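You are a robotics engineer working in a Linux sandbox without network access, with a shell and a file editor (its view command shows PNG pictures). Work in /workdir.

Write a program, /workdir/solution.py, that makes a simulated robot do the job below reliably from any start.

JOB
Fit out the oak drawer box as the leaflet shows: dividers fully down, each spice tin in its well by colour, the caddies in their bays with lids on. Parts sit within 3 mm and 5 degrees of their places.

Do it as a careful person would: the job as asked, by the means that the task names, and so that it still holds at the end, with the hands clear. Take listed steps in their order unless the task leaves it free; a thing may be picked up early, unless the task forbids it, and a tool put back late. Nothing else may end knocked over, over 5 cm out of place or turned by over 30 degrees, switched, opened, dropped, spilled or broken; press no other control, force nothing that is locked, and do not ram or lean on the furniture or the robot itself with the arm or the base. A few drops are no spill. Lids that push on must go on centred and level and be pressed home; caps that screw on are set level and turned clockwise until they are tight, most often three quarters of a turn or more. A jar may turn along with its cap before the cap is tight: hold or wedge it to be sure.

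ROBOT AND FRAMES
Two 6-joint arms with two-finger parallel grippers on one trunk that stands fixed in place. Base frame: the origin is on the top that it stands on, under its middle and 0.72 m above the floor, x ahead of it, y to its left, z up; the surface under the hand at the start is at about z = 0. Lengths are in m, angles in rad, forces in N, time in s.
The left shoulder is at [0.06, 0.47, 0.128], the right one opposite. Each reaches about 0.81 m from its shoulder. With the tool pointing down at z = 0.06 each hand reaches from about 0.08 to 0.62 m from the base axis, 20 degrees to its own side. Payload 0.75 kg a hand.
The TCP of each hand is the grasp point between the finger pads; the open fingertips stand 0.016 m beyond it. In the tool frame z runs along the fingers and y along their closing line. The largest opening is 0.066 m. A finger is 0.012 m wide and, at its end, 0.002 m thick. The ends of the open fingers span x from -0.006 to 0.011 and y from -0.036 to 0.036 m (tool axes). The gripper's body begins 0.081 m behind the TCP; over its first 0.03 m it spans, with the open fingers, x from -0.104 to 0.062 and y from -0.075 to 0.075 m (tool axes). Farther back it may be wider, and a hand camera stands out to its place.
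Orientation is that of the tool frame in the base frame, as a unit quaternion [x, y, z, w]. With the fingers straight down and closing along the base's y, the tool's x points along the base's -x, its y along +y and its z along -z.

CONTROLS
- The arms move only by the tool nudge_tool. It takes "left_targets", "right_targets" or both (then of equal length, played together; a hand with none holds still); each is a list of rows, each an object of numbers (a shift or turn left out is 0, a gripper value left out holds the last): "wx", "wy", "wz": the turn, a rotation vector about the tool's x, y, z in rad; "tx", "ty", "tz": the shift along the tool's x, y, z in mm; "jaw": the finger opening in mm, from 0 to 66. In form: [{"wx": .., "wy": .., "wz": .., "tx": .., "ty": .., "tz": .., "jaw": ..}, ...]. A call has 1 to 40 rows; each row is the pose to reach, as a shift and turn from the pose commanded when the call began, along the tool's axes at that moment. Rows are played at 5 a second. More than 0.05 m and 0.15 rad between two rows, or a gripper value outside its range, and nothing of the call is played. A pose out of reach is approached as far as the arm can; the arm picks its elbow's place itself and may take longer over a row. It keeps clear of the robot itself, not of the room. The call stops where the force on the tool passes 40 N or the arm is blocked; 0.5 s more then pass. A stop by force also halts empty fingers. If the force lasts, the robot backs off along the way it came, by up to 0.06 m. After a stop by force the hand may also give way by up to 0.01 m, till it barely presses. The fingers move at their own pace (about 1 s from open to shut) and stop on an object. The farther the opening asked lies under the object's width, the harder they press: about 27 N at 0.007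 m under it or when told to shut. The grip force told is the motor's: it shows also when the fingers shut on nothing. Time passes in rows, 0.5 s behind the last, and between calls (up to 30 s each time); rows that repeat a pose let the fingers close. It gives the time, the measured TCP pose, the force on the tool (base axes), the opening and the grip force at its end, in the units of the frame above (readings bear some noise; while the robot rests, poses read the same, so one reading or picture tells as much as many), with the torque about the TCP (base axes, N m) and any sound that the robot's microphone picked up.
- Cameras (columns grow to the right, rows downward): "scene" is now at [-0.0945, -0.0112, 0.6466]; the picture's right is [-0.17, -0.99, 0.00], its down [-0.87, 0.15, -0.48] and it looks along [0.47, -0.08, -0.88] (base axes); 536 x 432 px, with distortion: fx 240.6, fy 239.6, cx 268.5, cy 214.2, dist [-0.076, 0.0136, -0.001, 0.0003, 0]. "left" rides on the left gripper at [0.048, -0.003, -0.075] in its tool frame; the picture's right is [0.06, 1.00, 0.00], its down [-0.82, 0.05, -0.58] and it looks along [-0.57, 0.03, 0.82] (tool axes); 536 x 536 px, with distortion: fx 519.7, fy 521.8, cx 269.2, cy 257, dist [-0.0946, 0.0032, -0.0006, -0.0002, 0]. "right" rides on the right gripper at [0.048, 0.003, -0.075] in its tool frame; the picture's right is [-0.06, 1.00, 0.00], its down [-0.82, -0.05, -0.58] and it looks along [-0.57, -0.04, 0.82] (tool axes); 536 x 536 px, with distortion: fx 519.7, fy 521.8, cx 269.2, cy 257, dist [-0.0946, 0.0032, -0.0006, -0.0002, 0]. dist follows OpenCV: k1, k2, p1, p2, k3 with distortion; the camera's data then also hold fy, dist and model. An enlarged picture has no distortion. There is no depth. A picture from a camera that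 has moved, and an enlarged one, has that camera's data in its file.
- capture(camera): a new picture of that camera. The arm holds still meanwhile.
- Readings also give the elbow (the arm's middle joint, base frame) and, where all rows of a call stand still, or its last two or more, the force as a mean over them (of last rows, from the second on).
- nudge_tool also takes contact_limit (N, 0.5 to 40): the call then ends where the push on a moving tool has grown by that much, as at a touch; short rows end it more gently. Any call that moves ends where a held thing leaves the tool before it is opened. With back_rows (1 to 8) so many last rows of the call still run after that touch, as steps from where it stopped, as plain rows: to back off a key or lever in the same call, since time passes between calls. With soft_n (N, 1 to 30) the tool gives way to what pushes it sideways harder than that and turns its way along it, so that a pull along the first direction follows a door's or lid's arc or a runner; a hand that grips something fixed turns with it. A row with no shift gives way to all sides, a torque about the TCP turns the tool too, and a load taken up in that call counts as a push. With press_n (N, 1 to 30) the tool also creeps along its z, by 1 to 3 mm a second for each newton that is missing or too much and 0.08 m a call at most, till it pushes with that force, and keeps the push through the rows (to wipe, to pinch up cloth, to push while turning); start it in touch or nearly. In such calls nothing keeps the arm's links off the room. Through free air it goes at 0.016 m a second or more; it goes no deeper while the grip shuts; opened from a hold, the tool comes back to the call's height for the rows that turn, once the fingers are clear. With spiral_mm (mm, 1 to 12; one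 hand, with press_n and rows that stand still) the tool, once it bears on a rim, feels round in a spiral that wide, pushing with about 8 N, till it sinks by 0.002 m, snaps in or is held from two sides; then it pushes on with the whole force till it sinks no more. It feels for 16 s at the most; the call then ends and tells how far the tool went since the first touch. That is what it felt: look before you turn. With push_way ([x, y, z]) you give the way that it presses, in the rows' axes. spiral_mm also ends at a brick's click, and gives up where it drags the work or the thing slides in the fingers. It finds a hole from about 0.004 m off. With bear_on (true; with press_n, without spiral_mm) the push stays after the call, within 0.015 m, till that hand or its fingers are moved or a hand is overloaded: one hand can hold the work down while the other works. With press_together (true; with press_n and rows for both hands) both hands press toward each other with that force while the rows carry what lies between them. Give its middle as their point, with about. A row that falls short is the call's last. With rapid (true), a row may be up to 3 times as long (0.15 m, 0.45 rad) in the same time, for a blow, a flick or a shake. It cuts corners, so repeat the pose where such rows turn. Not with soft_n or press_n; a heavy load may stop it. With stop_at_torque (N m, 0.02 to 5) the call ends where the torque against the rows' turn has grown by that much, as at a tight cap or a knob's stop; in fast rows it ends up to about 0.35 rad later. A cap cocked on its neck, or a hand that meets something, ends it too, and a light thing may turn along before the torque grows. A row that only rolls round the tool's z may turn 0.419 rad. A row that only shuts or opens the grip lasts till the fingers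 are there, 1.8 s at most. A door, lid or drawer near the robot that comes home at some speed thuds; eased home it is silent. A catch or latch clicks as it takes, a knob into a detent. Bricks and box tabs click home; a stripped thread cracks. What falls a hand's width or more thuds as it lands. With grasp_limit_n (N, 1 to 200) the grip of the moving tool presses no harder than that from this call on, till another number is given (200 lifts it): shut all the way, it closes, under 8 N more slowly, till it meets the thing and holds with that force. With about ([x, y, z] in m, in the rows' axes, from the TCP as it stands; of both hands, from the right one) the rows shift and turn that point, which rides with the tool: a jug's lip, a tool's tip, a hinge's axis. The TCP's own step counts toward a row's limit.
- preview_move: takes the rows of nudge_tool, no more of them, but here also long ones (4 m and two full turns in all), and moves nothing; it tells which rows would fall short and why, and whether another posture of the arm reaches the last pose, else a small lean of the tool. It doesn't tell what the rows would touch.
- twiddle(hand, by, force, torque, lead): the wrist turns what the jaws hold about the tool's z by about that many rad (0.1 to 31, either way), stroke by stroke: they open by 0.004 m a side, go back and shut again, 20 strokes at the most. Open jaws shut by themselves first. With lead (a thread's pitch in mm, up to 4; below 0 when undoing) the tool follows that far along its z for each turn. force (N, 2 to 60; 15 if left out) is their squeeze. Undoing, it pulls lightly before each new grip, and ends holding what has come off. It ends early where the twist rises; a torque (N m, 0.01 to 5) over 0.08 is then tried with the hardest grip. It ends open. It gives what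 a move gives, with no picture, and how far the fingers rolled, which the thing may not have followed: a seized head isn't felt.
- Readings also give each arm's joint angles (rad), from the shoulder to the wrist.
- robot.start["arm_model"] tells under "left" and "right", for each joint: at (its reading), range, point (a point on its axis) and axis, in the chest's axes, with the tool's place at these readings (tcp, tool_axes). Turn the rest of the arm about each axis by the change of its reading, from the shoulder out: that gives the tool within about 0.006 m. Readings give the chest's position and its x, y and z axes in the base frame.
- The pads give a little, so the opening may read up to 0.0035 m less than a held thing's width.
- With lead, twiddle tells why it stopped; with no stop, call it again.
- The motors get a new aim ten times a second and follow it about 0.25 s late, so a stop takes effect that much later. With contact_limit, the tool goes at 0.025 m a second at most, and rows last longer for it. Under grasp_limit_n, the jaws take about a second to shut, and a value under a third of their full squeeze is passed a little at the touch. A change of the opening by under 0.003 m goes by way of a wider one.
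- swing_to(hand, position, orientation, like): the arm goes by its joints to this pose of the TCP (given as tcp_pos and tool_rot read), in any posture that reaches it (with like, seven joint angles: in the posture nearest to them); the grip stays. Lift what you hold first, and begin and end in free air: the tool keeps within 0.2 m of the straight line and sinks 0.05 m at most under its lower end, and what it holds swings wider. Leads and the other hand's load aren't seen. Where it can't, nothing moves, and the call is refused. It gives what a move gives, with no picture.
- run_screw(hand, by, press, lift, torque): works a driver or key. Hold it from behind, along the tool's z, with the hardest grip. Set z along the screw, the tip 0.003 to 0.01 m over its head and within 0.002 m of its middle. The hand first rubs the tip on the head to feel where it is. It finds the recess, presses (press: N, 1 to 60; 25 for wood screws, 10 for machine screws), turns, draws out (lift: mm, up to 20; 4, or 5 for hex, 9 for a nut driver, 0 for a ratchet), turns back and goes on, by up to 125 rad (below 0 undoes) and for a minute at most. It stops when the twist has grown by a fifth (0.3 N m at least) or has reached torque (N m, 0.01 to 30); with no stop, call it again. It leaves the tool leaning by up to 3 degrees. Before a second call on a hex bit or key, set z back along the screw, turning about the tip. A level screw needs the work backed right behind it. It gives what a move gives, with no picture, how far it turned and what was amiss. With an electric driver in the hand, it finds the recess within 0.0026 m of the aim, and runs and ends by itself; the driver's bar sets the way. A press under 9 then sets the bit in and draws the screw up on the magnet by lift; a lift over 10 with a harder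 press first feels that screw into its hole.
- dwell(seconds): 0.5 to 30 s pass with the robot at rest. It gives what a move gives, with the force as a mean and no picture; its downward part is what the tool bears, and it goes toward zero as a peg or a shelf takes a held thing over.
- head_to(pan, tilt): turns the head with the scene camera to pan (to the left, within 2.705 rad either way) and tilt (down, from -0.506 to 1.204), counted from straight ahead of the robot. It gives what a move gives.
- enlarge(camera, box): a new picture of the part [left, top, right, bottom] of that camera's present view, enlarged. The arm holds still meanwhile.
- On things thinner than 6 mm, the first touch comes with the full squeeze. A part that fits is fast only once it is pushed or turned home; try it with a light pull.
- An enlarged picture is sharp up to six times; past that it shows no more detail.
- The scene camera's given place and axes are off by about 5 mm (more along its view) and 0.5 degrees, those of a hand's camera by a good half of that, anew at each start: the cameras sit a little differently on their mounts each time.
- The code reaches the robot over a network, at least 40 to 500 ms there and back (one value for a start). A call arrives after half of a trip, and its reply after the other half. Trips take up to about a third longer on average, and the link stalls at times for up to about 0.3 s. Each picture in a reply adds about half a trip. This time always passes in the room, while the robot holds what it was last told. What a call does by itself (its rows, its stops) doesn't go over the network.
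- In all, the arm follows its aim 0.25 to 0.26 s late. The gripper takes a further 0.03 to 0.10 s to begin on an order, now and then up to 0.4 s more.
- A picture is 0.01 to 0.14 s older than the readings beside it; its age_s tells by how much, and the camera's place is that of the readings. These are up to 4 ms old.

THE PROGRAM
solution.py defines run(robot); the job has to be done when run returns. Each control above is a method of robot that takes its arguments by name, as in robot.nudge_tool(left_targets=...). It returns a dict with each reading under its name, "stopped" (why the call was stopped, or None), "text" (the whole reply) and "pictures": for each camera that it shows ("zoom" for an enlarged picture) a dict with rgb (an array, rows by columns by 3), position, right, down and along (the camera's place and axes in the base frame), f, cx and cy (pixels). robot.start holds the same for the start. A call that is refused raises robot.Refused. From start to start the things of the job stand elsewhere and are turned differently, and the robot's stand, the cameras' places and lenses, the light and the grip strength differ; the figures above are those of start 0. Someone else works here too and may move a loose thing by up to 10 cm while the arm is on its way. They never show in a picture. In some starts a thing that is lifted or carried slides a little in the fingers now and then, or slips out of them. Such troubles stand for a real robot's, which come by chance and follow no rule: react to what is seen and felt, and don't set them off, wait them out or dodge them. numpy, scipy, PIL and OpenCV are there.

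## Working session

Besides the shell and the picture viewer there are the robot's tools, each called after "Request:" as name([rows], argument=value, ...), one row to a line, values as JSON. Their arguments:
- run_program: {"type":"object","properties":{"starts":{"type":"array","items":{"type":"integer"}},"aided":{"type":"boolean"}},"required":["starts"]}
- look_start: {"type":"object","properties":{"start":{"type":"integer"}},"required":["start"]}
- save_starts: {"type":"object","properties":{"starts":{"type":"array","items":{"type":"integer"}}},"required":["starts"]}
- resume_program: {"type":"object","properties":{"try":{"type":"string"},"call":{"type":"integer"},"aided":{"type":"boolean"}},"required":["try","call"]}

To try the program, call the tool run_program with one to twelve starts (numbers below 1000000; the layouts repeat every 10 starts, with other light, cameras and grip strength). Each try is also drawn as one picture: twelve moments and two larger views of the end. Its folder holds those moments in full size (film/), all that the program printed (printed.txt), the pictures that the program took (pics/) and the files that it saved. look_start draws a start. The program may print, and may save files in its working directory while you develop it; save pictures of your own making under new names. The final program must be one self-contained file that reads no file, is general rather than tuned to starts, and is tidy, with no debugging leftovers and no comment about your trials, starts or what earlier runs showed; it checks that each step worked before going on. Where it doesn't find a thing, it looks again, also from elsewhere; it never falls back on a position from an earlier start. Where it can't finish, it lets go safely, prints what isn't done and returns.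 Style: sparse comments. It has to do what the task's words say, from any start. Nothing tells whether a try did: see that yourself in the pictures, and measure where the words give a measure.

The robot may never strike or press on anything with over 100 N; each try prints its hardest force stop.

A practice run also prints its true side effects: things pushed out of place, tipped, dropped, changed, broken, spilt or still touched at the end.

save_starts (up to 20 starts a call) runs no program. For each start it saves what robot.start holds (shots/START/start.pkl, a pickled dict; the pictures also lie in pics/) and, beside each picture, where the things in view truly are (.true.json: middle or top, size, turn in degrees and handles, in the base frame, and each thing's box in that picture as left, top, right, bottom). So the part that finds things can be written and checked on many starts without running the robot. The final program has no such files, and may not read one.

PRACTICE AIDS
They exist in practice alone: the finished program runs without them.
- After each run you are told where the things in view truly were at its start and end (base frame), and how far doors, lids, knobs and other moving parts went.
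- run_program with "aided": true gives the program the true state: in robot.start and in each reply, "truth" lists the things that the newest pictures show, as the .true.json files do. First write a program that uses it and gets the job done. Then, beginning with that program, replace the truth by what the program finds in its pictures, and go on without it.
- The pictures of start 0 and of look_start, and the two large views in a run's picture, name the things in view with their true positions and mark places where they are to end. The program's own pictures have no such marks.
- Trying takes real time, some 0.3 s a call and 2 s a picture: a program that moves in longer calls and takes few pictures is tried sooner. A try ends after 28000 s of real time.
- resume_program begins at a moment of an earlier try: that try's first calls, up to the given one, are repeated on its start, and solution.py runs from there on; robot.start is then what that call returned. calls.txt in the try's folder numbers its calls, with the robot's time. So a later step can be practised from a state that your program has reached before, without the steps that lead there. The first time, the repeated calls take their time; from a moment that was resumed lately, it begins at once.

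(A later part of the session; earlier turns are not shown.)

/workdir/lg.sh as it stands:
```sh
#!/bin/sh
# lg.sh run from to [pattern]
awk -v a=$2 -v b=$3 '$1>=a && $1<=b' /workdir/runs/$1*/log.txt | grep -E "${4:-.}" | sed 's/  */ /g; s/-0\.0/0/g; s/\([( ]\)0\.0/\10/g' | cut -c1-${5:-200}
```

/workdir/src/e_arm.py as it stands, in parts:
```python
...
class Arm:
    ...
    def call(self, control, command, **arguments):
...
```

Request:
run_program(starts=[80,81,82,83,84,85,86,87,88,89], aided=true)

```text
start 80: the program ran to its end; ended at 1904 s after 1136 calls; force stops 1, the hardest at 41 N; side effects: none; picture: runs/024_start80/film.png
truly, at the start (base frame, m): oak drawer box middle [0.354, -0.122, 0.039], turned -89.0 degrees; dark grooved divider middle [0.355, 0.095, 0.026], turned -90.0 degrees; twin slot divider middle [0.355, 0.135, 0.026], turned 0.0 degrees; cross divider middle [0.355, 0.215, 0.026], turned -90.0 degrees; cross divider middle [0.355, 0.175, 0.026], turned -90.0 degrees; dark spice rack middle [0.357, -0.325, 0.011], turned -93.0 degrees; red paprika tin middle [0.45, -0.404, 0.03], turned 2.0 degrees; yellow turmeric tin middle [0.333, -0.6, 0.03], turned -66.0 degrees; green oregano tin middle [0.296, -0.406, 0.03], turned -74.0 degrees; white salt tin middle [0.341, -0.494, 0.03], turned -102.0 degrees; black pepper tin middle [0.17, -0.37, 0.03], turned 48.0 degrees; oak caddy middle [0.242, 0.369, 0.027], turned -13.0 degrees; caddy lid middle [0.444, -0.494, 0.013], turned -30.0 degrees; oak caddy middle [0.566, 0.234, 0.027], turned 29.0 degrees; caddy lid middle [0.464, -0.672, 0.013], turned -179.0 degrees; oak caddy middle [0.537, 0.418, 0.027], turned 115.0 degrees
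truly, at the end (base frame, m): oak drawer box middle [0.337, -0.082, 0.039], turned -86.0 degrees; dark grooved divider middle [0.316, -0.15, 0.03], turned -86.0 degrees; twin slot divider middle [0.332, -0.048, 0.03], turned -86.0 degrees; cross divider middle [0.312, -0.083, 0.03], turned -86.0 degrees; cross divider middle [0.307, -0.017, 0.03], turned -86.0 degrees; dark spice rack middle [0.32, -0.183, 0.034], turned -86.0 degrees; red paprika tin middle [0.45, -0.404, 0.03], turned 2.0 degrees; yellow turmeric tin middle [0.333, -0.6, 0.03], turned -66.0 degrees; green oregano tin middle [0.296, -0.406, 0.03], turned -74.0 degrees; white salt tin middle [0.341, -0.494, 0.03], turned -102.0 degrees; black pepper tin middle [0.17, -0.37, 0.03], turned 48.0 degrees; oak caddy middle [0.378, 0.021, 0.037], turned 94.0 degrees; caddy lid middle [0.388, -0.11, 0.071], turned -86.0 degrees; oak caddy middle [0.387, -0.11, 0.037], turned 94.0 degrees; caddy lid middle [0.383, -0.044, 0.071], turned 94.0 degrees; oak caddy middle [0.383, -0.044, 0.037], turned -86.0 degrees
rack: let go for practice
caddy 2: let go for practice
lid 1: stopped in row 30 (right hand): the force on the tool passed its limit at 41 N (the readings are from after the stop)
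rack: it is not where it was
ttr(self.robot, control)(**arguments)
  File "solution.py", line 2261, in f
    if _t.time()-_S['t0']>_S['cap'][0] or _S.get('tr',0)>_S['cap'][1]: raise RuntimeError('dev cap')
                                                                       ^^^^^^^^^^^^^^^^^^^^^^^^^^^^^
RuntimeError: dev cap

real 3304 robot 1904 pics 787 calls 1136

start 81: the program ran to its end; ended at 1676 s after 1060 calls; force stops 1, the hardest at 43 N; side effects: od turmeric is still touched; picture: runs/024_start81/film.png
truly, at the start (base frame, m): oak drawer box middle [0.271, -0.12, 0.039], turned -96.0 degrees; dark grooved divider middle [0.355, 0.095, 0.026], turned -90.0 degrees; twin slot divider middle [0.355, 0.135, 0.026], turned 0.0 degrees; cross divider middle [0.355, 0.215, 0.026], turned -90.0 degrees; cross divider middle [0.355, 0.175, 0.026], turned -90.0 degrees; dark spice rack middle [0.306, -0.348, 0.011], turned -89.0 degrees; red paprika tin middle [0.486, -0.405, 0.03], turned -108.0 degrees; yellow turmeric tin middle [0.238, -0.501, 0.03], turned 2.0 degrees; green oregano tin middle [0.412, -0.439, 0.03], turned -97.0 degrees; white salt tin middle [0.334, -0.496, 0.03], turned -2.0 degrees; black pepper tin middle [0.273, -0.439, 0.03], turned -89.0 degrees; oak caddy middle [0.375, 0.451, 0.027], turned -74.0 degrees; caddy lid middle [0.441, -0.511, 0.013], turned -92.0 degrees; oak caddy middle [0.445, 0.344, 0.027], turned 125.0 degrees; caddy lid middle [0.381, -0.613, 0.013], turned -108.0 degrees; oak caddy middle [0.258, 0.414, 0.027], turned 14.0 degrees
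truly, at the end (base frame, m): oak drawer box middle [0.27, -0.121, 0.039], turned -97.0 degrees; dark grooved divider middle [0.237, -0.183, 0.03], turned -97.0 degrees; twin slot divider middle [0.272, -0.087, 0.03], turned -96.0 degrees; cross divider middle [0.245, -0.118, 0.03], turned -97.0 degrees; cross divider middle [0.252, -0.052, 0.03], turned -97.0 degrees; dark spice rack middle [0.232, -0.218, 0.021], turned -97.0 degrees; red paprika tin middle [0.486, -0.405, 0.03], turned -108.0 degrees; yellow turmeric tin middle [0.237, -0.454, 0.278], turned 104.0 degrees; green oregano tin middle [0.18, -0.212, 0.046], turned 15.0 degrees; white salt tin middle [0.279, -0.222, 0.04], turned 141.0 degrees; black pepper tin middle [0.325, -0.228, 0.04], turned -61.0 degrees; oak caddy middle [0.375, 0.451, 0.027], turned -74.0 degrees; caddy lid middle [0.441, -0.511, 0.013], turned -92.0 degrees; oak caddy middle [0.445, 0.344, 0.027], turned 125.0 degrees; caddy lid middle [0.381, -0.613, 0.013], turned -108.0 degrees; oak caddy middle [0.258, 0.414, 0.027], turned 14.0 degrees
green tin: let go for practice
yellow tin: stopped in row 10 (right hand): the force on the tool passed its limit at 43 N (the readings are from after the stop)
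yellow tin: no way to grip it
yellow tin: no way to grip it
yellow tin: no way to grip it
yellow tin: no way to grip it
yellow tin: no way to grip it
yellow tin: no way to grip it
yellow tin: no way to grip it
yellow tin: no way to grip it
yellow tin: no way to grip it
yellow tin: no way to grip it
yellow tin: no way to grip it
   ~~~~~~~~~~~~~~~~~~^^^^^^^^^^^^^^^^
  File "solution.py", line 2261, in f
    if _t.time()-_S['t0']>_S['cap'][0] or _S.get('tr',0)>_S['cap'][1]: raise RuntimeError('dev cap')
                                                                       ^^^^^^^^^^^^^^^^^^^^^^^^^^^^^
RuntimeError: dev cap

real 3312 robot 1671 pics 737 calls 1060

start 82: the program ran to its end; ended at 1937 s after 923 calls; force stops 1, the hardest at 43 N; side effects: none; picture: runs/024_start82/film.png
truly, at the start (base frame, m): oak drawer box middle [0.306, -0.014, 0.039], turned -87.0 degrees; dark grooved divider middle [0.355, 0.195, 0.026], turned -90.0 degrees; twin slot divider middle [0.355, 0.235, 0.026], turned 0.0 degrees; cross divider middle [0.355, 0.315, 0.026], turned -90.0 degrees; cross divider middle [0.355, 0.275, 0.026], turned -90.0 degrees; dark spice rack middle [0.323, -0.23, 0.011], turned -86.0 degrees; red paprika tin middle [0.457, -0.334, 0.03], turned -89.0 degrees; yellow turmeric tin middle [0.201, -0.401, 0.03], turned -61.0 degrees; green oregano tin middle [0.323, -0.32, 0.03], turned 0.0 degrees; white salt tin middle [0.313, -0.425, 0.03], turned -40.0 degrees; black pepper tin middle [0.141, -0.246, 0.03], turned 84.0 degrees; oak caddy middle [0.361, 0.409, 0.027], turned -59.0 degrees; caddy lid middle [0.424, -0.44, 0.013], turned -94.0 degrees; oak caddy middle [0.573, 0.257, 0.027], turned 166.0 degrees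; caddy lid middle [0.35, -0.563, 0.013], turned -54.0 degrees; oak caddy middle [0.467, 0.434, 0.027], turned -167.0 degrees
truly, at the end (base frame, m): oak drawer box middle [0.306, -0.014, 0.039], turned -87.0 degrees; dark grooved divider middle [0.284, -0.082, 0.03], turned -87.0 degrees; twin slot divider middle [0.302, 0.02, 0.03], turned -87.0 degrees; cross divider middle [0.281, -0.015, 0.03], turned -87.0 degrees; cross divider middle [0.277, 0.051, 0.03], turned -87.0 degrees; dark spice rack middle [0.286, -0.114, 0.021], turned -87.0 degrees; red paprika tin middle [0.195, -0.118, 0.04], turned -70.0 degrees; yellow turmeric tin middle [0.24, -0.116, 0.04], turned -58.0 degrees; green oregano tin middle [0.286, -0.113, 0.04], turned 108.0 degrees; white salt tin middle [0.332, -0.111, 0.04], turned 88.0 degrees; black pepper tin middle [0.378, -0.109, 0.04], turned 27.0 degrees; oak caddy middle [0.356, -0.044, 0.037], turned 94.0 degrees; caddy lid middle [0.357, -0.044, 0.071], turned -86.0 degrees; oak caddy middle [0.347, 0.09, 0.037], turned -87.0 degrees; caddy lid middle [0.35, -0.563, 0.013], turned -54.0 degrees; oak caddy middle [0.345, 0.035, 0.074], turned -127.0 degrees
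black tin: let go for practice
white tin: let go for practice
caddy 1: let go for practice
caddy 2: it has shifted in the fingers
caddy 3: stopped in row 4 (left hand): the force on the tool passed its limit at 43 N (the readings are from after the stop)
caddy 3: it has shifted in the fingers
caddy 3: lost sight of it or of the box
caddy 3: lost sight of it or of the box
caddy 3: it is not where it was
lid 2: let go for practice
lid 2: stopped in row 25 (left hand): the held thing left the tool
lid 2: it is not where it was
^^^^^^^^^^^^^^^^^^^^^^^^^^^^^^^^^^^^^
  File "solution.py", line 2261, in f
    if _t.time()-_S['t0']>_S['cap'][0] or _S.get('tr',0)>_S['cap'][1]: raise RuntimeError('dev cap')
                                                                       ^^^^^^^^^^^^^^^^^^^^^^^^^^^^^
RuntimeError: dev cap

real 3300 robot 1936 pics 512 calls 923

start 83: the simulator could not run this start; take another

start 84: the program ran to its end; ended at 1124 s after 632 calls; force stops 0; side effects: none; picture: runs/024_start84/film.png
truly, at the start (base frame, m): oak drawer box middle [0.314, -0.133, 0.039], turned -1.0 degrees; dark grooved divider middle [0.355, 0.095, 0.026], turned -90.0 degrees; twin slot divider middle [0.355, 0.135, 0.026], turned 0.0 degrees; cross divider middle [0.355, 0.215, 0.026], turned -90.0 degrees; cross divider middle [0.355, 0.175, 0.026], turned -90.0 degrees; dark spice rack middle [0.355, -0.335, 0.011], turned -90.0 degrees; red paprika tin middle [0.394, -0.416, 0.03], turned -173.0 degrees; yellow turmeric tin middle [0.117, -0.355, 0.03], turned -90.0 degrees; green oregano tin middle [0.228, -0.444, 0.03], turned 81.0 degrees; white salt tin middle [0.302, -0.556, 0.03], turned 68.0 degrees; black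 pepper tin middle [0.187, -0.376, 0.03], turned -43.0 degrees; oak caddy middle [0.56, 0.291, 0.027], turned -136.0 degrees; caddy lid middle [0.448, -0.486, 0.013], turned -86.0 degrees; oak caddy middle [0.406, 0.321, 0.027], turned 55.0 degrees; caddy lid middle [0.438, -0.621, 0.013], turned -91.0 degrees; oak caddy middle [0.203, 0.381, 0.027], turned 146.0 degrees
truly, at the end (base frame, m): oak drawer box middle [0.314, -0.133, 0.039], turned -1.0 degrees; dark grooved divider middle [0.38, -0.16, 0.03], turned -1.0 degrees; twin slot divider middle [0.28, -0.134, 0.03], turned -1.0 degrees; cross divider middle [0.314, -0.159, 0.03], turned -1.0 degrees; cross divider middle [0.247, -0.157, 0.03], turned -1.0 degrees; dark spice rack middle [0.414, -0.16, 0.021], turned -1.0 degrees; red paprika tin middle [0.394, -0.443, 0.03], turned 167.0 degrees; yellow turmeric tin middle [0.093, -0.307, 0.03], turned -102.0 degrees; green oregano tin middle [0.414, -0.16, 0.04], turned -26.0 degrees; white salt tin middle [0.416, -0.114, 0.04], turned 96.0 degrees; black pepper tin middle [0.068, 0.119, 0.02], turned 61.0 degrees; oak caddy middle [0.56, 0.291, 0.027], turned -136.0 degrees; caddy lid middle [0.448, -0.486, 0.013], turned -86.0 degrees; oak caddy middle [0.406, 0.321, 0.027], turned 55.0 degrees; caddy lid middle [0.438, -0.621, 0.013], turned -91.0 degrees; oak caddy middle [0.203, 0.381, 0.027], turned 146.0 degrees
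rack: let go for practice
black tin: let go for practice
black tin: it is not where it was
black tin: it is not where it was
yellow tin: let go for practice
                                                                  ~~~~~~^^^^^^^
  File "solution.py", line 1003, in tumbled
    return pivoted(deviations, T[:3, 3] - corners(thing.shape, T).mean(0), T[:3, :3])
                               ~^^^^^^^
TypeError: 'NoneType' object is not subscriptable

real 2090 robot 1104 pics 357 calls 632

start 85: the program ran to its end; ended at 1921 s after 931 calls; force stops 0; side effects: none; picture: runs/024_start85/film.png
truly, at the start (base frame, m): oak drawer box middle [0.302, -0.105, 0.039], turned -170.0 degrees; dark grooved divider middle [0.355, 0.095, 0.026], turned -90.0 degrees; twin slot divider middle [0.355, 0.135, 0.026], turned 0.0 degrees; cross divider middle [0.355, 0.215, 0.026], turned -90.0 degrees; cross divider middle [0.355, 0.175, 0.026], turned -90.0 degrees; dark spice rack middle [0.35, -0.344, 0.011], turned -93.0 degrees; red paprika tin middle [0.468, -0.417, 0.03], turned -93.0 degrees; yellow turmeric tin middle [0.266, -0.548, 0.03], turned 158.0 degrees; green oregano tin middle [0.374, -0.424, 0.03], turned -86.0 degrees; white salt tin middle [0.301, -0.459, 0.03], turned 88.0 degrees; black pepper tin middle [0.102, -0.349, 0.03], turned 144.0 degrees; oak caddy middle [0.53, 0.43, 0.027], turned 40.0 degrees; caddy lid middle [0.424, -0.513, 0.013], turned -82.0 degrees; oak caddy middle [0.491, 0.308, 0.027], turned -68.0 degrees; caddy lid middle [0.458, -0.629, 0.013], turned 165.0 degrees; oak caddy middle [0.219, 0.342, 0.027], turned 70.0 degrees
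truly, at the end (base frame, m): oak drawer box middle [0.303, -0.105, 0.039], turned -170.0 degrees; dark grooved divider middle [0.233, -0.091, 0.03], turned -170.0 degrees; twin slot divider middle [0.336, -0.097, 0.03], turned -170.0 degrees; cross divider middle [0.364, -0.068, 0.03], turned -170.0 degrees; cross divider middle [0.298, -0.08, 0.03], turned -170.0 degrees; dark spice rack middle [0.202, -0.098, 0.021], turned -170.0 degrees; red paprika tin middle [0.355, -0.151, 0.03], turned 10.0 degrees; yellow turmeric tin middle [0.195, -0.052, 0.04], turned -132.0 degrees; green oregano tin middle [0.203, -0.097, 0.04], turned -45.0 degrees; white salt tin middle [0.211, -0.143, 0.04], turned 143.0 degrees; black pepper tin middle [0.218, -0.188, 0.04], turned 139.0 degrees; oak caddy middle [0.061, -0.155, 0.027], turned 150.0 degrees; caddy lid middle [0.424, -0.513, 0.013], turned -82.0 degrees; oak caddy middle [0.491, 0.308, 0.027], turned -68.0 degrees; caddy lid middle [0.458, -0.629, 0.013], turned 165.0 degrees; oak caddy middle [0.219, 0.342, 0.027], turned 70.0 degrees
rack: let go for practice
green tin: let go for practice
green tin: stopped in row 9 (right hand): the held thing left the tool
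red tin: let go for practice
red tin: no way to grip it
red tin: no way to grip it
red tin: no way to grip it
red tin: no way to grip it
red tin: no way to grip it
red tin: no way to grip it
red tin: no way to grip it
red tin: no way to grip it
red tin: no way to grip it
red tin: no way to grip it
red tin: no way to grip it
caddy 1: stopped in row 9 (left hand): the held thing left the tool
caddy 1: stopped in row 10 (left hand): the held thing left the tool
caddy 1: it did not go in
caddy 1: it did not go in
caddy 1: it did not go in
caddy 1: it did not go in
caddy 1: it did not go in
caddy 1: it did not go in
ttr(self.robot, control)(**arguments)
  File "solution.py", line 2261, in f
    if _t.time()-_S['t0']>_S['cap'][0] or _S.get('tr',0)>_S['cap'][1]: raise RuntimeError('dev cap')
                                                                       ^^^^^^^^^^^^^^^^^^^^^^^^^^^^^
RuntimeError: dev cap

real 3300 robot 1921 pics 446 calls 931

start 86: the simulator could not run this start; take another

start 87: the program ran to its end; ended at 1692 s after 758 calls; force stops 0; side effects: none; picture: runs/024_start87/film.png
truly, at the start (base frame, m): oak drawer box middle [0.337, -0.098, 0.039], turned -92.0 degrees; dark grooved divider middle [0.355, 0.095, 0.026], turned -90.0 degrees; twin slot divider middle [0.355, 0.135, 0.026], turned 0.0 degrees; cross divider middle [0.355, 0.215, 0.026], turned -90.0 degrees; cross divider middle [0.355, 0.175, 0.026], turned -90.0 degrees; dark spice rack middle [0.3, -0.311, 0.012], turned -88.0 degrees; red paprika tin middle [0.46, -0.351, 0.03], turned -119.0 degrees; yellow turmeric tin middle [0.218, -0.517, 0.03], turned -23.0 degrees; green oregano tin middle [0.386, -0.387, 0.03], turned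 -72.0 degrees; white salt tin middle [0.358, -0.478, 0.03], turned -145.0 degrees; black pepper tin middle [0.29, -0.492, 0.03], turned 109.0 degrees; oak caddy middle [0.288, 0.284, 0.027], turned -103.0 degrees; caddy lid middle [0.468, -0.48, 0.013], turned -73.0 degrees; oak caddy middle [0.541, 0.354, 0.027], turned 19.0 degrees; caddy lid middle [0.316, -0.63, 0.013], turned -168.0 degrees; oak caddy middle [0.308, 0.445, 0.027], turned 31.0 degrees
truly, at the end (base frame, m): oak drawer box middle [0.337, -0.098, 0.039], turned -92.0 degrees; dark grooved divider middle [0.31, -0.163, 0.03], turned -92.0 degrees; twin slot divider middle [0.337, -0.064, 0.03], turned -92.0 degrees; cross divider middle [0.313, -0.097, 0.03], turned -92.0 degrees; cross divider middle [0.315, -0.031, 0.03], turned -92.0 degrees; dark spice rack middle [0.309, -0.195, 0.021], turned -92.0 degrees; red paprika tin middle [0.217, -0.191, 0.04], turned -106.0 degrees; yellow turmeric tin middle [0.262, -0.192, 0.04], turned 124.0 degrees; green oregano tin middle [0.308, -0.194, 0.04], turned 44.0 degrees; white salt tin middle [0.355, -0.196, 0.04], turned -174.0 degrees; black pepper tin middle [0.4, -0.198, 0.04], turned 98.0 degrees; oak caddy middle [0.387, -0.066, 0.037], turned 88.0 degrees; caddy lid middle [0.389, 0.0, 0.071], turned -93.0 degrees; oak caddy middle [0.389, 0.0, 0.037], turned -93.0 degrees; caddy lid middle [0.385, -0.131, 0.071], turned -92.0 degrees; oak caddy middle [0.384, -0.132, 0.037], turned -92.0 degrees
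black tin: let go for practice
white tin: let go for practice
caddy 3: let go for practice
lid 3: let go for practice
The drawer box is fitted out.
real 2710 robot 1678 pics 348 calls 758

start 88: the program ran to its end; ended at 1593 s after 707 calls; force stops 0; side effects: none; picture: runs/024_start88/film.png
truly, at the start (base frame, m): oak drawer box middle [0.35, -0.123, 0.039], turned 174.0 degrees; dark grooved divider middle [0.355, 0.095, 0.026], turned -90.0 degrees; twin slot divider middle [0.355, 0.135, 0.026], turned 0.0 degrees; cross divider middle [0.355, 0.215, 0.026], turned -90.0 degrees; cross divider middle [0.355, 0.175, 0.026], turned -90.0 degrees; dark spice rack middle [0.347, -0.35, 0.011], turned -88.0 degrees; red paprika tin middle [0.443, -0.422, 0.03], turned -104.0 degrees; yellow turmeric tin middle [0.162, -0.36, 0.03], turned -43.0 degrees; green oregano tin middle [0.368, -0.456, 0.03], turned -85.0 degrees; white salt tin middle [0.327, -0.565, 0.03], turned 139.0 degrees; black pepper tin middle [0.249, -0.481, 0.03], turned 9.0 degrees; oak caddy middle [0.085, 0.297, 0.027], turned 6.0 degrees; caddy lid middle [0.424, -0.549, 0.013], turned 158.0 degrees; oak caddy middle [0.597, 0.25, 0.027], turned 44.0 degrees; caddy lid middle [0.452, -0.672, 0.013], turned 155.0 degrees; oak caddy middle [0.455, 0.315, 0.027], turned 5.0 degrees
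truly, at the end (base frame, m): oak drawer box middle [0.35, -0.123, 0.039], turned 174.0 degrees; dark grooved divider middle [0.286, -0.092, 0.03], turned 174.0 degrees; twin slot divider middle [0.383, -0.125, 0.03], turned 174.0 degrees; cross divider middle [0.418, -0.105, 0.03], turned 174.0 degrees; cross divider middle [0.352, -0.098, 0.03], turned 174.0 degrees; dark spice rack middle [0.255, -0.088, 0.021], turned 174.0 degrees; red paprika tin middle [0.265, 0.004, 0.04], turned 32.0 degrees; yellow turmeric tin middle [0.26, -0.042, 0.04], turned -49.0 degrees; green oregano tin middle [0.255, -0.087, 0.04], turned -45.0 degrees; white salt tin middle [0.25, -0.133, 0.04], turned -172.0 degrees; black pepper tin middle [0.245, -0.178, 0.04], turned 93.0 degrees; oak caddy middle [0.313, -0.167, 0.037], turned 174.0 degrees; caddy lid middle [0.446, -0.178, 0.071], turned 174.0 degrees; oak caddy middle [0.379, -0.173, 0.037], turned 174.0 degrees; caddy lid middle [0.379, -0.172, 0.071], turned 174.0 degrees; oak caddy middle [0.445, -0.179, 0.037], turned 174.0 degrees
black tin: stopped in row 9 (right hand): the held thing left the tool
black tin: it is not where it was
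white tin: let go for practice
red tin: let go for practice
caddy 1: let go for practice
lid 2: let go for practice
The drawer box is fitted out.
real 2593 robot 1566 pics 320 calls 707

start 89: the program ran to its end; ended at 1573 s after 729 calls; force stops 0; side effects: od lid2 is still touched; picture: runs/024_start89/film.png
truly, at the start (base frame, m): oak drawer box middle [0.282, -0.008, 0.039], turned -77.0 degrees; dark grooved divider middle [0.355, 0.195, 0.026], turned -90.0 degrees; twin slot divider middle [0.355, 0.235, 0.026], turned 0.0 degrees; cross divider middle [0.355, 0.315, 0.026], turned -90.0 degrees; cross divider middle [0.355, 0.275, 0.026], turned -90.0 degrees; dark spice rack middle [0.231, -0.243, 0.011], turned -87.0 degrees; red paprika tin middle [0.427, -0.317, 0.03], turned 14.0 degrees; yellow turmeric tin middle [0.221, -0.328, 0.03], turned 180.0 degrees; green oregano tin middle [0.359, -0.364, 0.03], turned -95.0 degrees; white salt tin middle [0.259, -0.402, 0.03], turned -87.0 degrees; black pepper tin middle [0.281, -0.329, 0.03], turned -92.0 degrees; oak caddy middle [0.479, 0.551, 0.027], turned 1.0 degrees; caddy lid middle [0.466, -0.419, 0.013], turned -89.0 degrees; oak caddy middle [0.558, -0.025, 0.027], turned -46.0 degrees; caddy lid middle [0.343, -0.547, 0.013], turned -137.0 degrees; oak caddy middle [0.251, 0.523, 0.027], turned 177.0 degrees
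truly, at the end (base frame, m): oak drawer box middle [0.282, -0.008, 0.039], turned -77.0 degrees; dark grooved divider middle [0.273, -0.078, 0.03], turned -77.0 degrees; twin slot divider middle [0.272, 0.024, 0.03], turned -77.0 degrees; cross divider middle [0.242, 0.05, 0.03], turned -77.0 degrees; cross divider middle [0.257, -0.014, 0.03], turned -77.0 degrees; dark spice rack middle [0.281, -0.11, 0.021], turned -77.0 degrees; red paprika tin middle [0.183, -0.061, 0.03], turned -78.0 degrees; yellow turmeric tin middle [0.237, -0.12, 0.04], turned -46.0 degrees; green oregano tin middle [0.281, -0.11, 0.04], turned 39.0 degrees; white salt tin middle [0.325, -0.099, 0.04], turned 50.0 degrees; black pepper tin middle [0.369, -0.088, 0.04], turned 176.0 degrees; oak caddy middle [0.305, 0.099, 0.037], turned 104.0 degrees; caddy lid middle [0.335, -0.03, 0.071], turned -77.0 degrees; oak caddy middle [0.321, 0.034, 0.037], turned 103.0 degrees; caddy lid middle [0.321, 0.034, 0.071], turned -77.0 degrees; oak caddy middle [0.335, -0.029, 0.037], turned 103.0 degrees
black tin: it is not where it was
white tin: let go for practice
red tin: let go for practice
red tin: no way to grip it
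red tin: no way to grip it
red tin: no way to grip it
red tin: no way to grip it
red tin: no way to grip it
red tin: no way to grip it
red tin: no way to grip it
red tin: no way to grip it
red tin: no way to grip it
red tin: no way to grip it
red tin: no way to grip it
caddy 2: stopped in row 9 (left hand): the held thing left the tool
lid 1: let go for practice
lid 3: it has shifted in the fingers
lid 3: no way to grip it
lid 3: no way to grip it
lid 3: no way to grip it
lid 3: no way to grip it
lid 3: no way to grip it
lid 3: no way to grip it
lid 3: no way to grip it
lid 3: no way to grip it
lid 3: no way to grip it
lid 3: no way to grip it
lid 3: no way to grip it
red tin: no way to grip it
red tin: no way to grip it
red tin: no way to grip it
red tin: no way to grip it
red tin: no way to grip it
^^^^^^^^^^^^^^^^^^^^^^^^^^^^^^^^^^^^^
  File "solution.py", line 2261, in f
    if _t.time()-_S['t0']>_S['cap'][0] or _S.get('tr',0)>_S['cap'][1]: raise RuntimeError('dev cap')
                                                                       ^^^^^^^^^^^^^^^^^^^^^^^^^^^^^
RuntimeError: dev cap

real 2699 robot 1449 pics 383 calls 729
```

```bash
cd /workdir; ls runs | grep 024; for s in 80 81; do echo "== $s"; ./lg.sh 024_start$s 185 ${E:-760} 'PLAN|TROUB|REFRESH|SOUND|CHECK.*False|BLOCKED' 170 | awk '{k=$2$3$4$5$6; if(k!=p&&k!=pp)print; pp=p; p=k}' | head -24; done; tail -22 runs/024_start84/log.txt | grep -E "File|Error" | cut -c1-150
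```

```text
024_start80
024_start81
024_start82
024_start83
024_start84
024_start85
024_start86
024_start87
024_start88
024_start89
== 80
 210 PLAN rack R(0,0,6|-0) cost 0.9 0s real 465 robot 399
 219 TROUBLE rack Dropped('let go for practice') ['(240 471 270)', '(336 -230 129)']
 244 REFRESH False missing ['rack'] UNEXPLAINED dark spice rack(332 -221 61)(11 112)44
 374 PLAN caddy 1 L(-8,-42,43|10) cost 2.7 1.9s real 1428 robot 570
 405 PLAN caddy 2 L(0,0,43|-10) STOP(120 -60 0) cost 2.7 4.7s real 1500 robot 633
 415 TROUBLE caddy 2 Dropped('let go for practice') ['(366 18 165)', '(241 -471 270)']
 465 REFRESH (384.5 16.4 64.0)(-0.1 -0.1 -9.9) missing ['rack'] UNEXPLAINED dark spice rack(332 -221 61)(10 112)44
 595 PLAN caddy 2 R(0,-20,43|10) cost 1.3 2.7s real 2008 robot 971
 620 STAGE 0 0,0 BLOCKED
 638 PLAN caddy 3 L(0,0,43|-0) STOP(120 -0 0) cost 3.4 6.0s real 2137 robot 1062
 657 PLAN caddy 3 R(0,-42,43|-0) cost 1.7 2.3s real 2190 robot 1121
 688 PLAN lid 1 R(0,0,13|-0) cost 0.4 3.4s real 2268 robot 1191
 696 TROUBLE lid 1 Trouble('stopped in row 30 (right hand): the force on the tool passed its limit at 41 N (the readings are from after the ['(239 471 270)', '(418 -157 1
 728 REFRESH None missing [] UNEXPLAINED dark spice rack(320 -183 34)(10 59)23
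 729 PLAN lid 1 R(0,0,13|-0) cost 0.4 0s real 2398 robot 1272
 739 STAGE 6 0,0 BLOCKED off(-0.5 2.0 4.1)(4.1 0 0.8) 
 744 STAGE 6 0,0 BLOCKED off(-1.2 2.2 4.8)(2.9 -0.2 0.6) 
 749 STAGE 6 1,1 BLOCKED off(-0.3 3.3 4.7)(2.9 0 0.2) 
== 81
 213 PLAN rack R(0,0,6|-0) cost 0.9 0.1s real 452 robot 389
 245 PLAN black tin R(0,0,46|10) cost 1.9 2.6s real 555 robot 435
 270 PLAN white tin R(0,0,38|20) cost 1.4 4.3s real 1272 robot 480
 296 PLAN green tin R(0,0,38|20) cost 1.5 4.9s real 1329 robot 535
 306 TROUBLE green tin Dropped('let go for practice') ['(240 471 269)', '(231 -212 142)']
 321 REFRESH False missing ['green tin'] UNEXPLAINED green oregano tin(185 -210 46)(6 86)59
 403 PLAN yellow tin R(0,0,38|-10) cost 0.5 7.7s real 1524 robot 690
 422 STAGE 22 0,0 BLOCKED off(-6.1 9.4 45.4)(-0.6 -1.8 -0.8) 
 429 STAGE 22 0,0 BLOCKED off(-9.6 14.7 43.8)(5.1 -2.7 -0.8) 
 436 STAGE 22 1,1 BLOCKED off(-9.0 13.6 53.0)(6.4 -13.6 8.0) 
 443 STAGE 22 -1,-1 BLOCKED off(-11.3 15.0 50.1)(2.4 -21.4 -4.4) 
 444 TROUBLE yellow tin Trouble('stopped in row 10 (right hand): the force on the tool passed its limit at 43 N (the readings are from after the ['(240 472 269)', '(202 -
 462 REFRESH None missing ['green tin'] UNEXPLAINED green oregano tin(180 -212 46)(10 82)61
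 503 TROUBLE yellow tin Trouble('no way to grip it') ['(241 470 269)', '(239 -469 274)']
  File "solution.py", line 1400, in refresh
  File "solution.py", line 1380, in find_fallen
  File "solution.py", line 1368, in inspect
  File "solution.py", line 1361, in scored
  File "solution.py", line 2275, in f
  File "solution.py", line 2325, in _bp
  File "solution.py", line 1003, in tumbled
TypeError: 'NoneType' object is not subscriptable
```

```bash
cd /workdir && cat > pv.py <<'E'
"""pv.py run:call[:n] ... -> the n-th zoom picture at or after that call"""
import sys,glob,cv2,numpy as np
ims=[]
for a in sys.argv[1:]:
    r,c,*n=a.split(':'); d=glob.glob(f'/workdir/runs/{r}')[0]
    if c[0]=='f': im=cv2.imread(f'{d}/f{int(c[1:]):03d}.jpg'); L=[im[:,i:i+536] for i in range(0,im.shape[1],536)]; L=[L[int(k)] for k in n[0]] if n else L; name=c
    else:
        f=[f for f in sorted(glob.glob(d+'/pics/*.png'),key=lambda f:int(f.split('/')[-1].split('_')[0])) if int(f.split('/')[-1].split('_')[0])>=int(c)][int(n[0]) if n else 0]; L=[cv2.imread(f)]; name=f.split('/')[-1]
    for x in L:
        im=np.zeros((536,536,3),np.uint8); im[:min(536,x.shape[0])]=x[:536]; cv2.putText(im,r[-2:]+' '+name,(3,528),0,.6,(0,255,255),2); ims.append(cv2.resize(im,(400,400),interpolation=cv2.INTER_AREA))
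while len(ims)%4 and len(ims)>4: ims.append(ims[0]*0)
cv2.imwrite('/workdir/tmp/a.png',np.vstack([np.hstack(ims[i:i+4]) for i in range(0,len(ims),4)]))
E
grep -hE "TROUBLE.*practice" runs/024_start8[012459]/log.txt | cut -c1-110
```

```text
 219 TROUBLE rack Dropped('let go for practice') ['(240 471 270)', '(336 -230 129)']
 415 TROUBLE caddy 2 Dropped('let go for practice') ['(366 18 165)', '(241 -471 270)']
 306 TROUBLE green tin Dropped('let go for practice') ['(240 471 269)', '(231 -212 142)']
 227 TROUBLE black tin Dropped('let go for practice') ['(240 471 269)', '(155 -221 172)']
 274 TROUBLE white tin Dropped('let go for practice') ['(241 470 268)', '(329 -398 163)']
 405 TROUBLE caddy 1 Dropped('let go for practice') ['(370 54 155)', '(241 -469 269)']
 824 TROUBLE lid 2 Dropped('let go for practice') ['(238 469 270)', '(145 -200 138)']
 254 TROUBLE rack Dropped('let go for practice') ['(239 469 270)', '(360 -325 127)']
 307 TROUBLE black tin Dropped('let go for practice') ['(239 470 270)', '(190 -377 157)']
 614 TROUBLE yellow tin Dropped('let go for practice') ['(239 472 271)', '(114 -291 158)']
 202 TROUBLE rack Dropped('let go for practice') ['(241 471 269)', '(206 -104 110)']
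 318 TROUBLE green tin Dropped('let go for practice') ['(244 473 272)', '(383 -401 153)']
 408 TROUBLE red tin Dropped('let go for practice') ['(243 473 271)', '(312 -82 171)']
 276 TROUBLE white tin Dropped('let go for practice') ['(241 471 269)', '(271 -391 164)']
 376 TROUBLE red tin Dropped('let go for practice') ['(241 472 269)', '(194 -125 146)']
 577 TROUBLE lid 1 Dropped('let go for practice') ['(240 471 271)', '(462 -238 138)']
```

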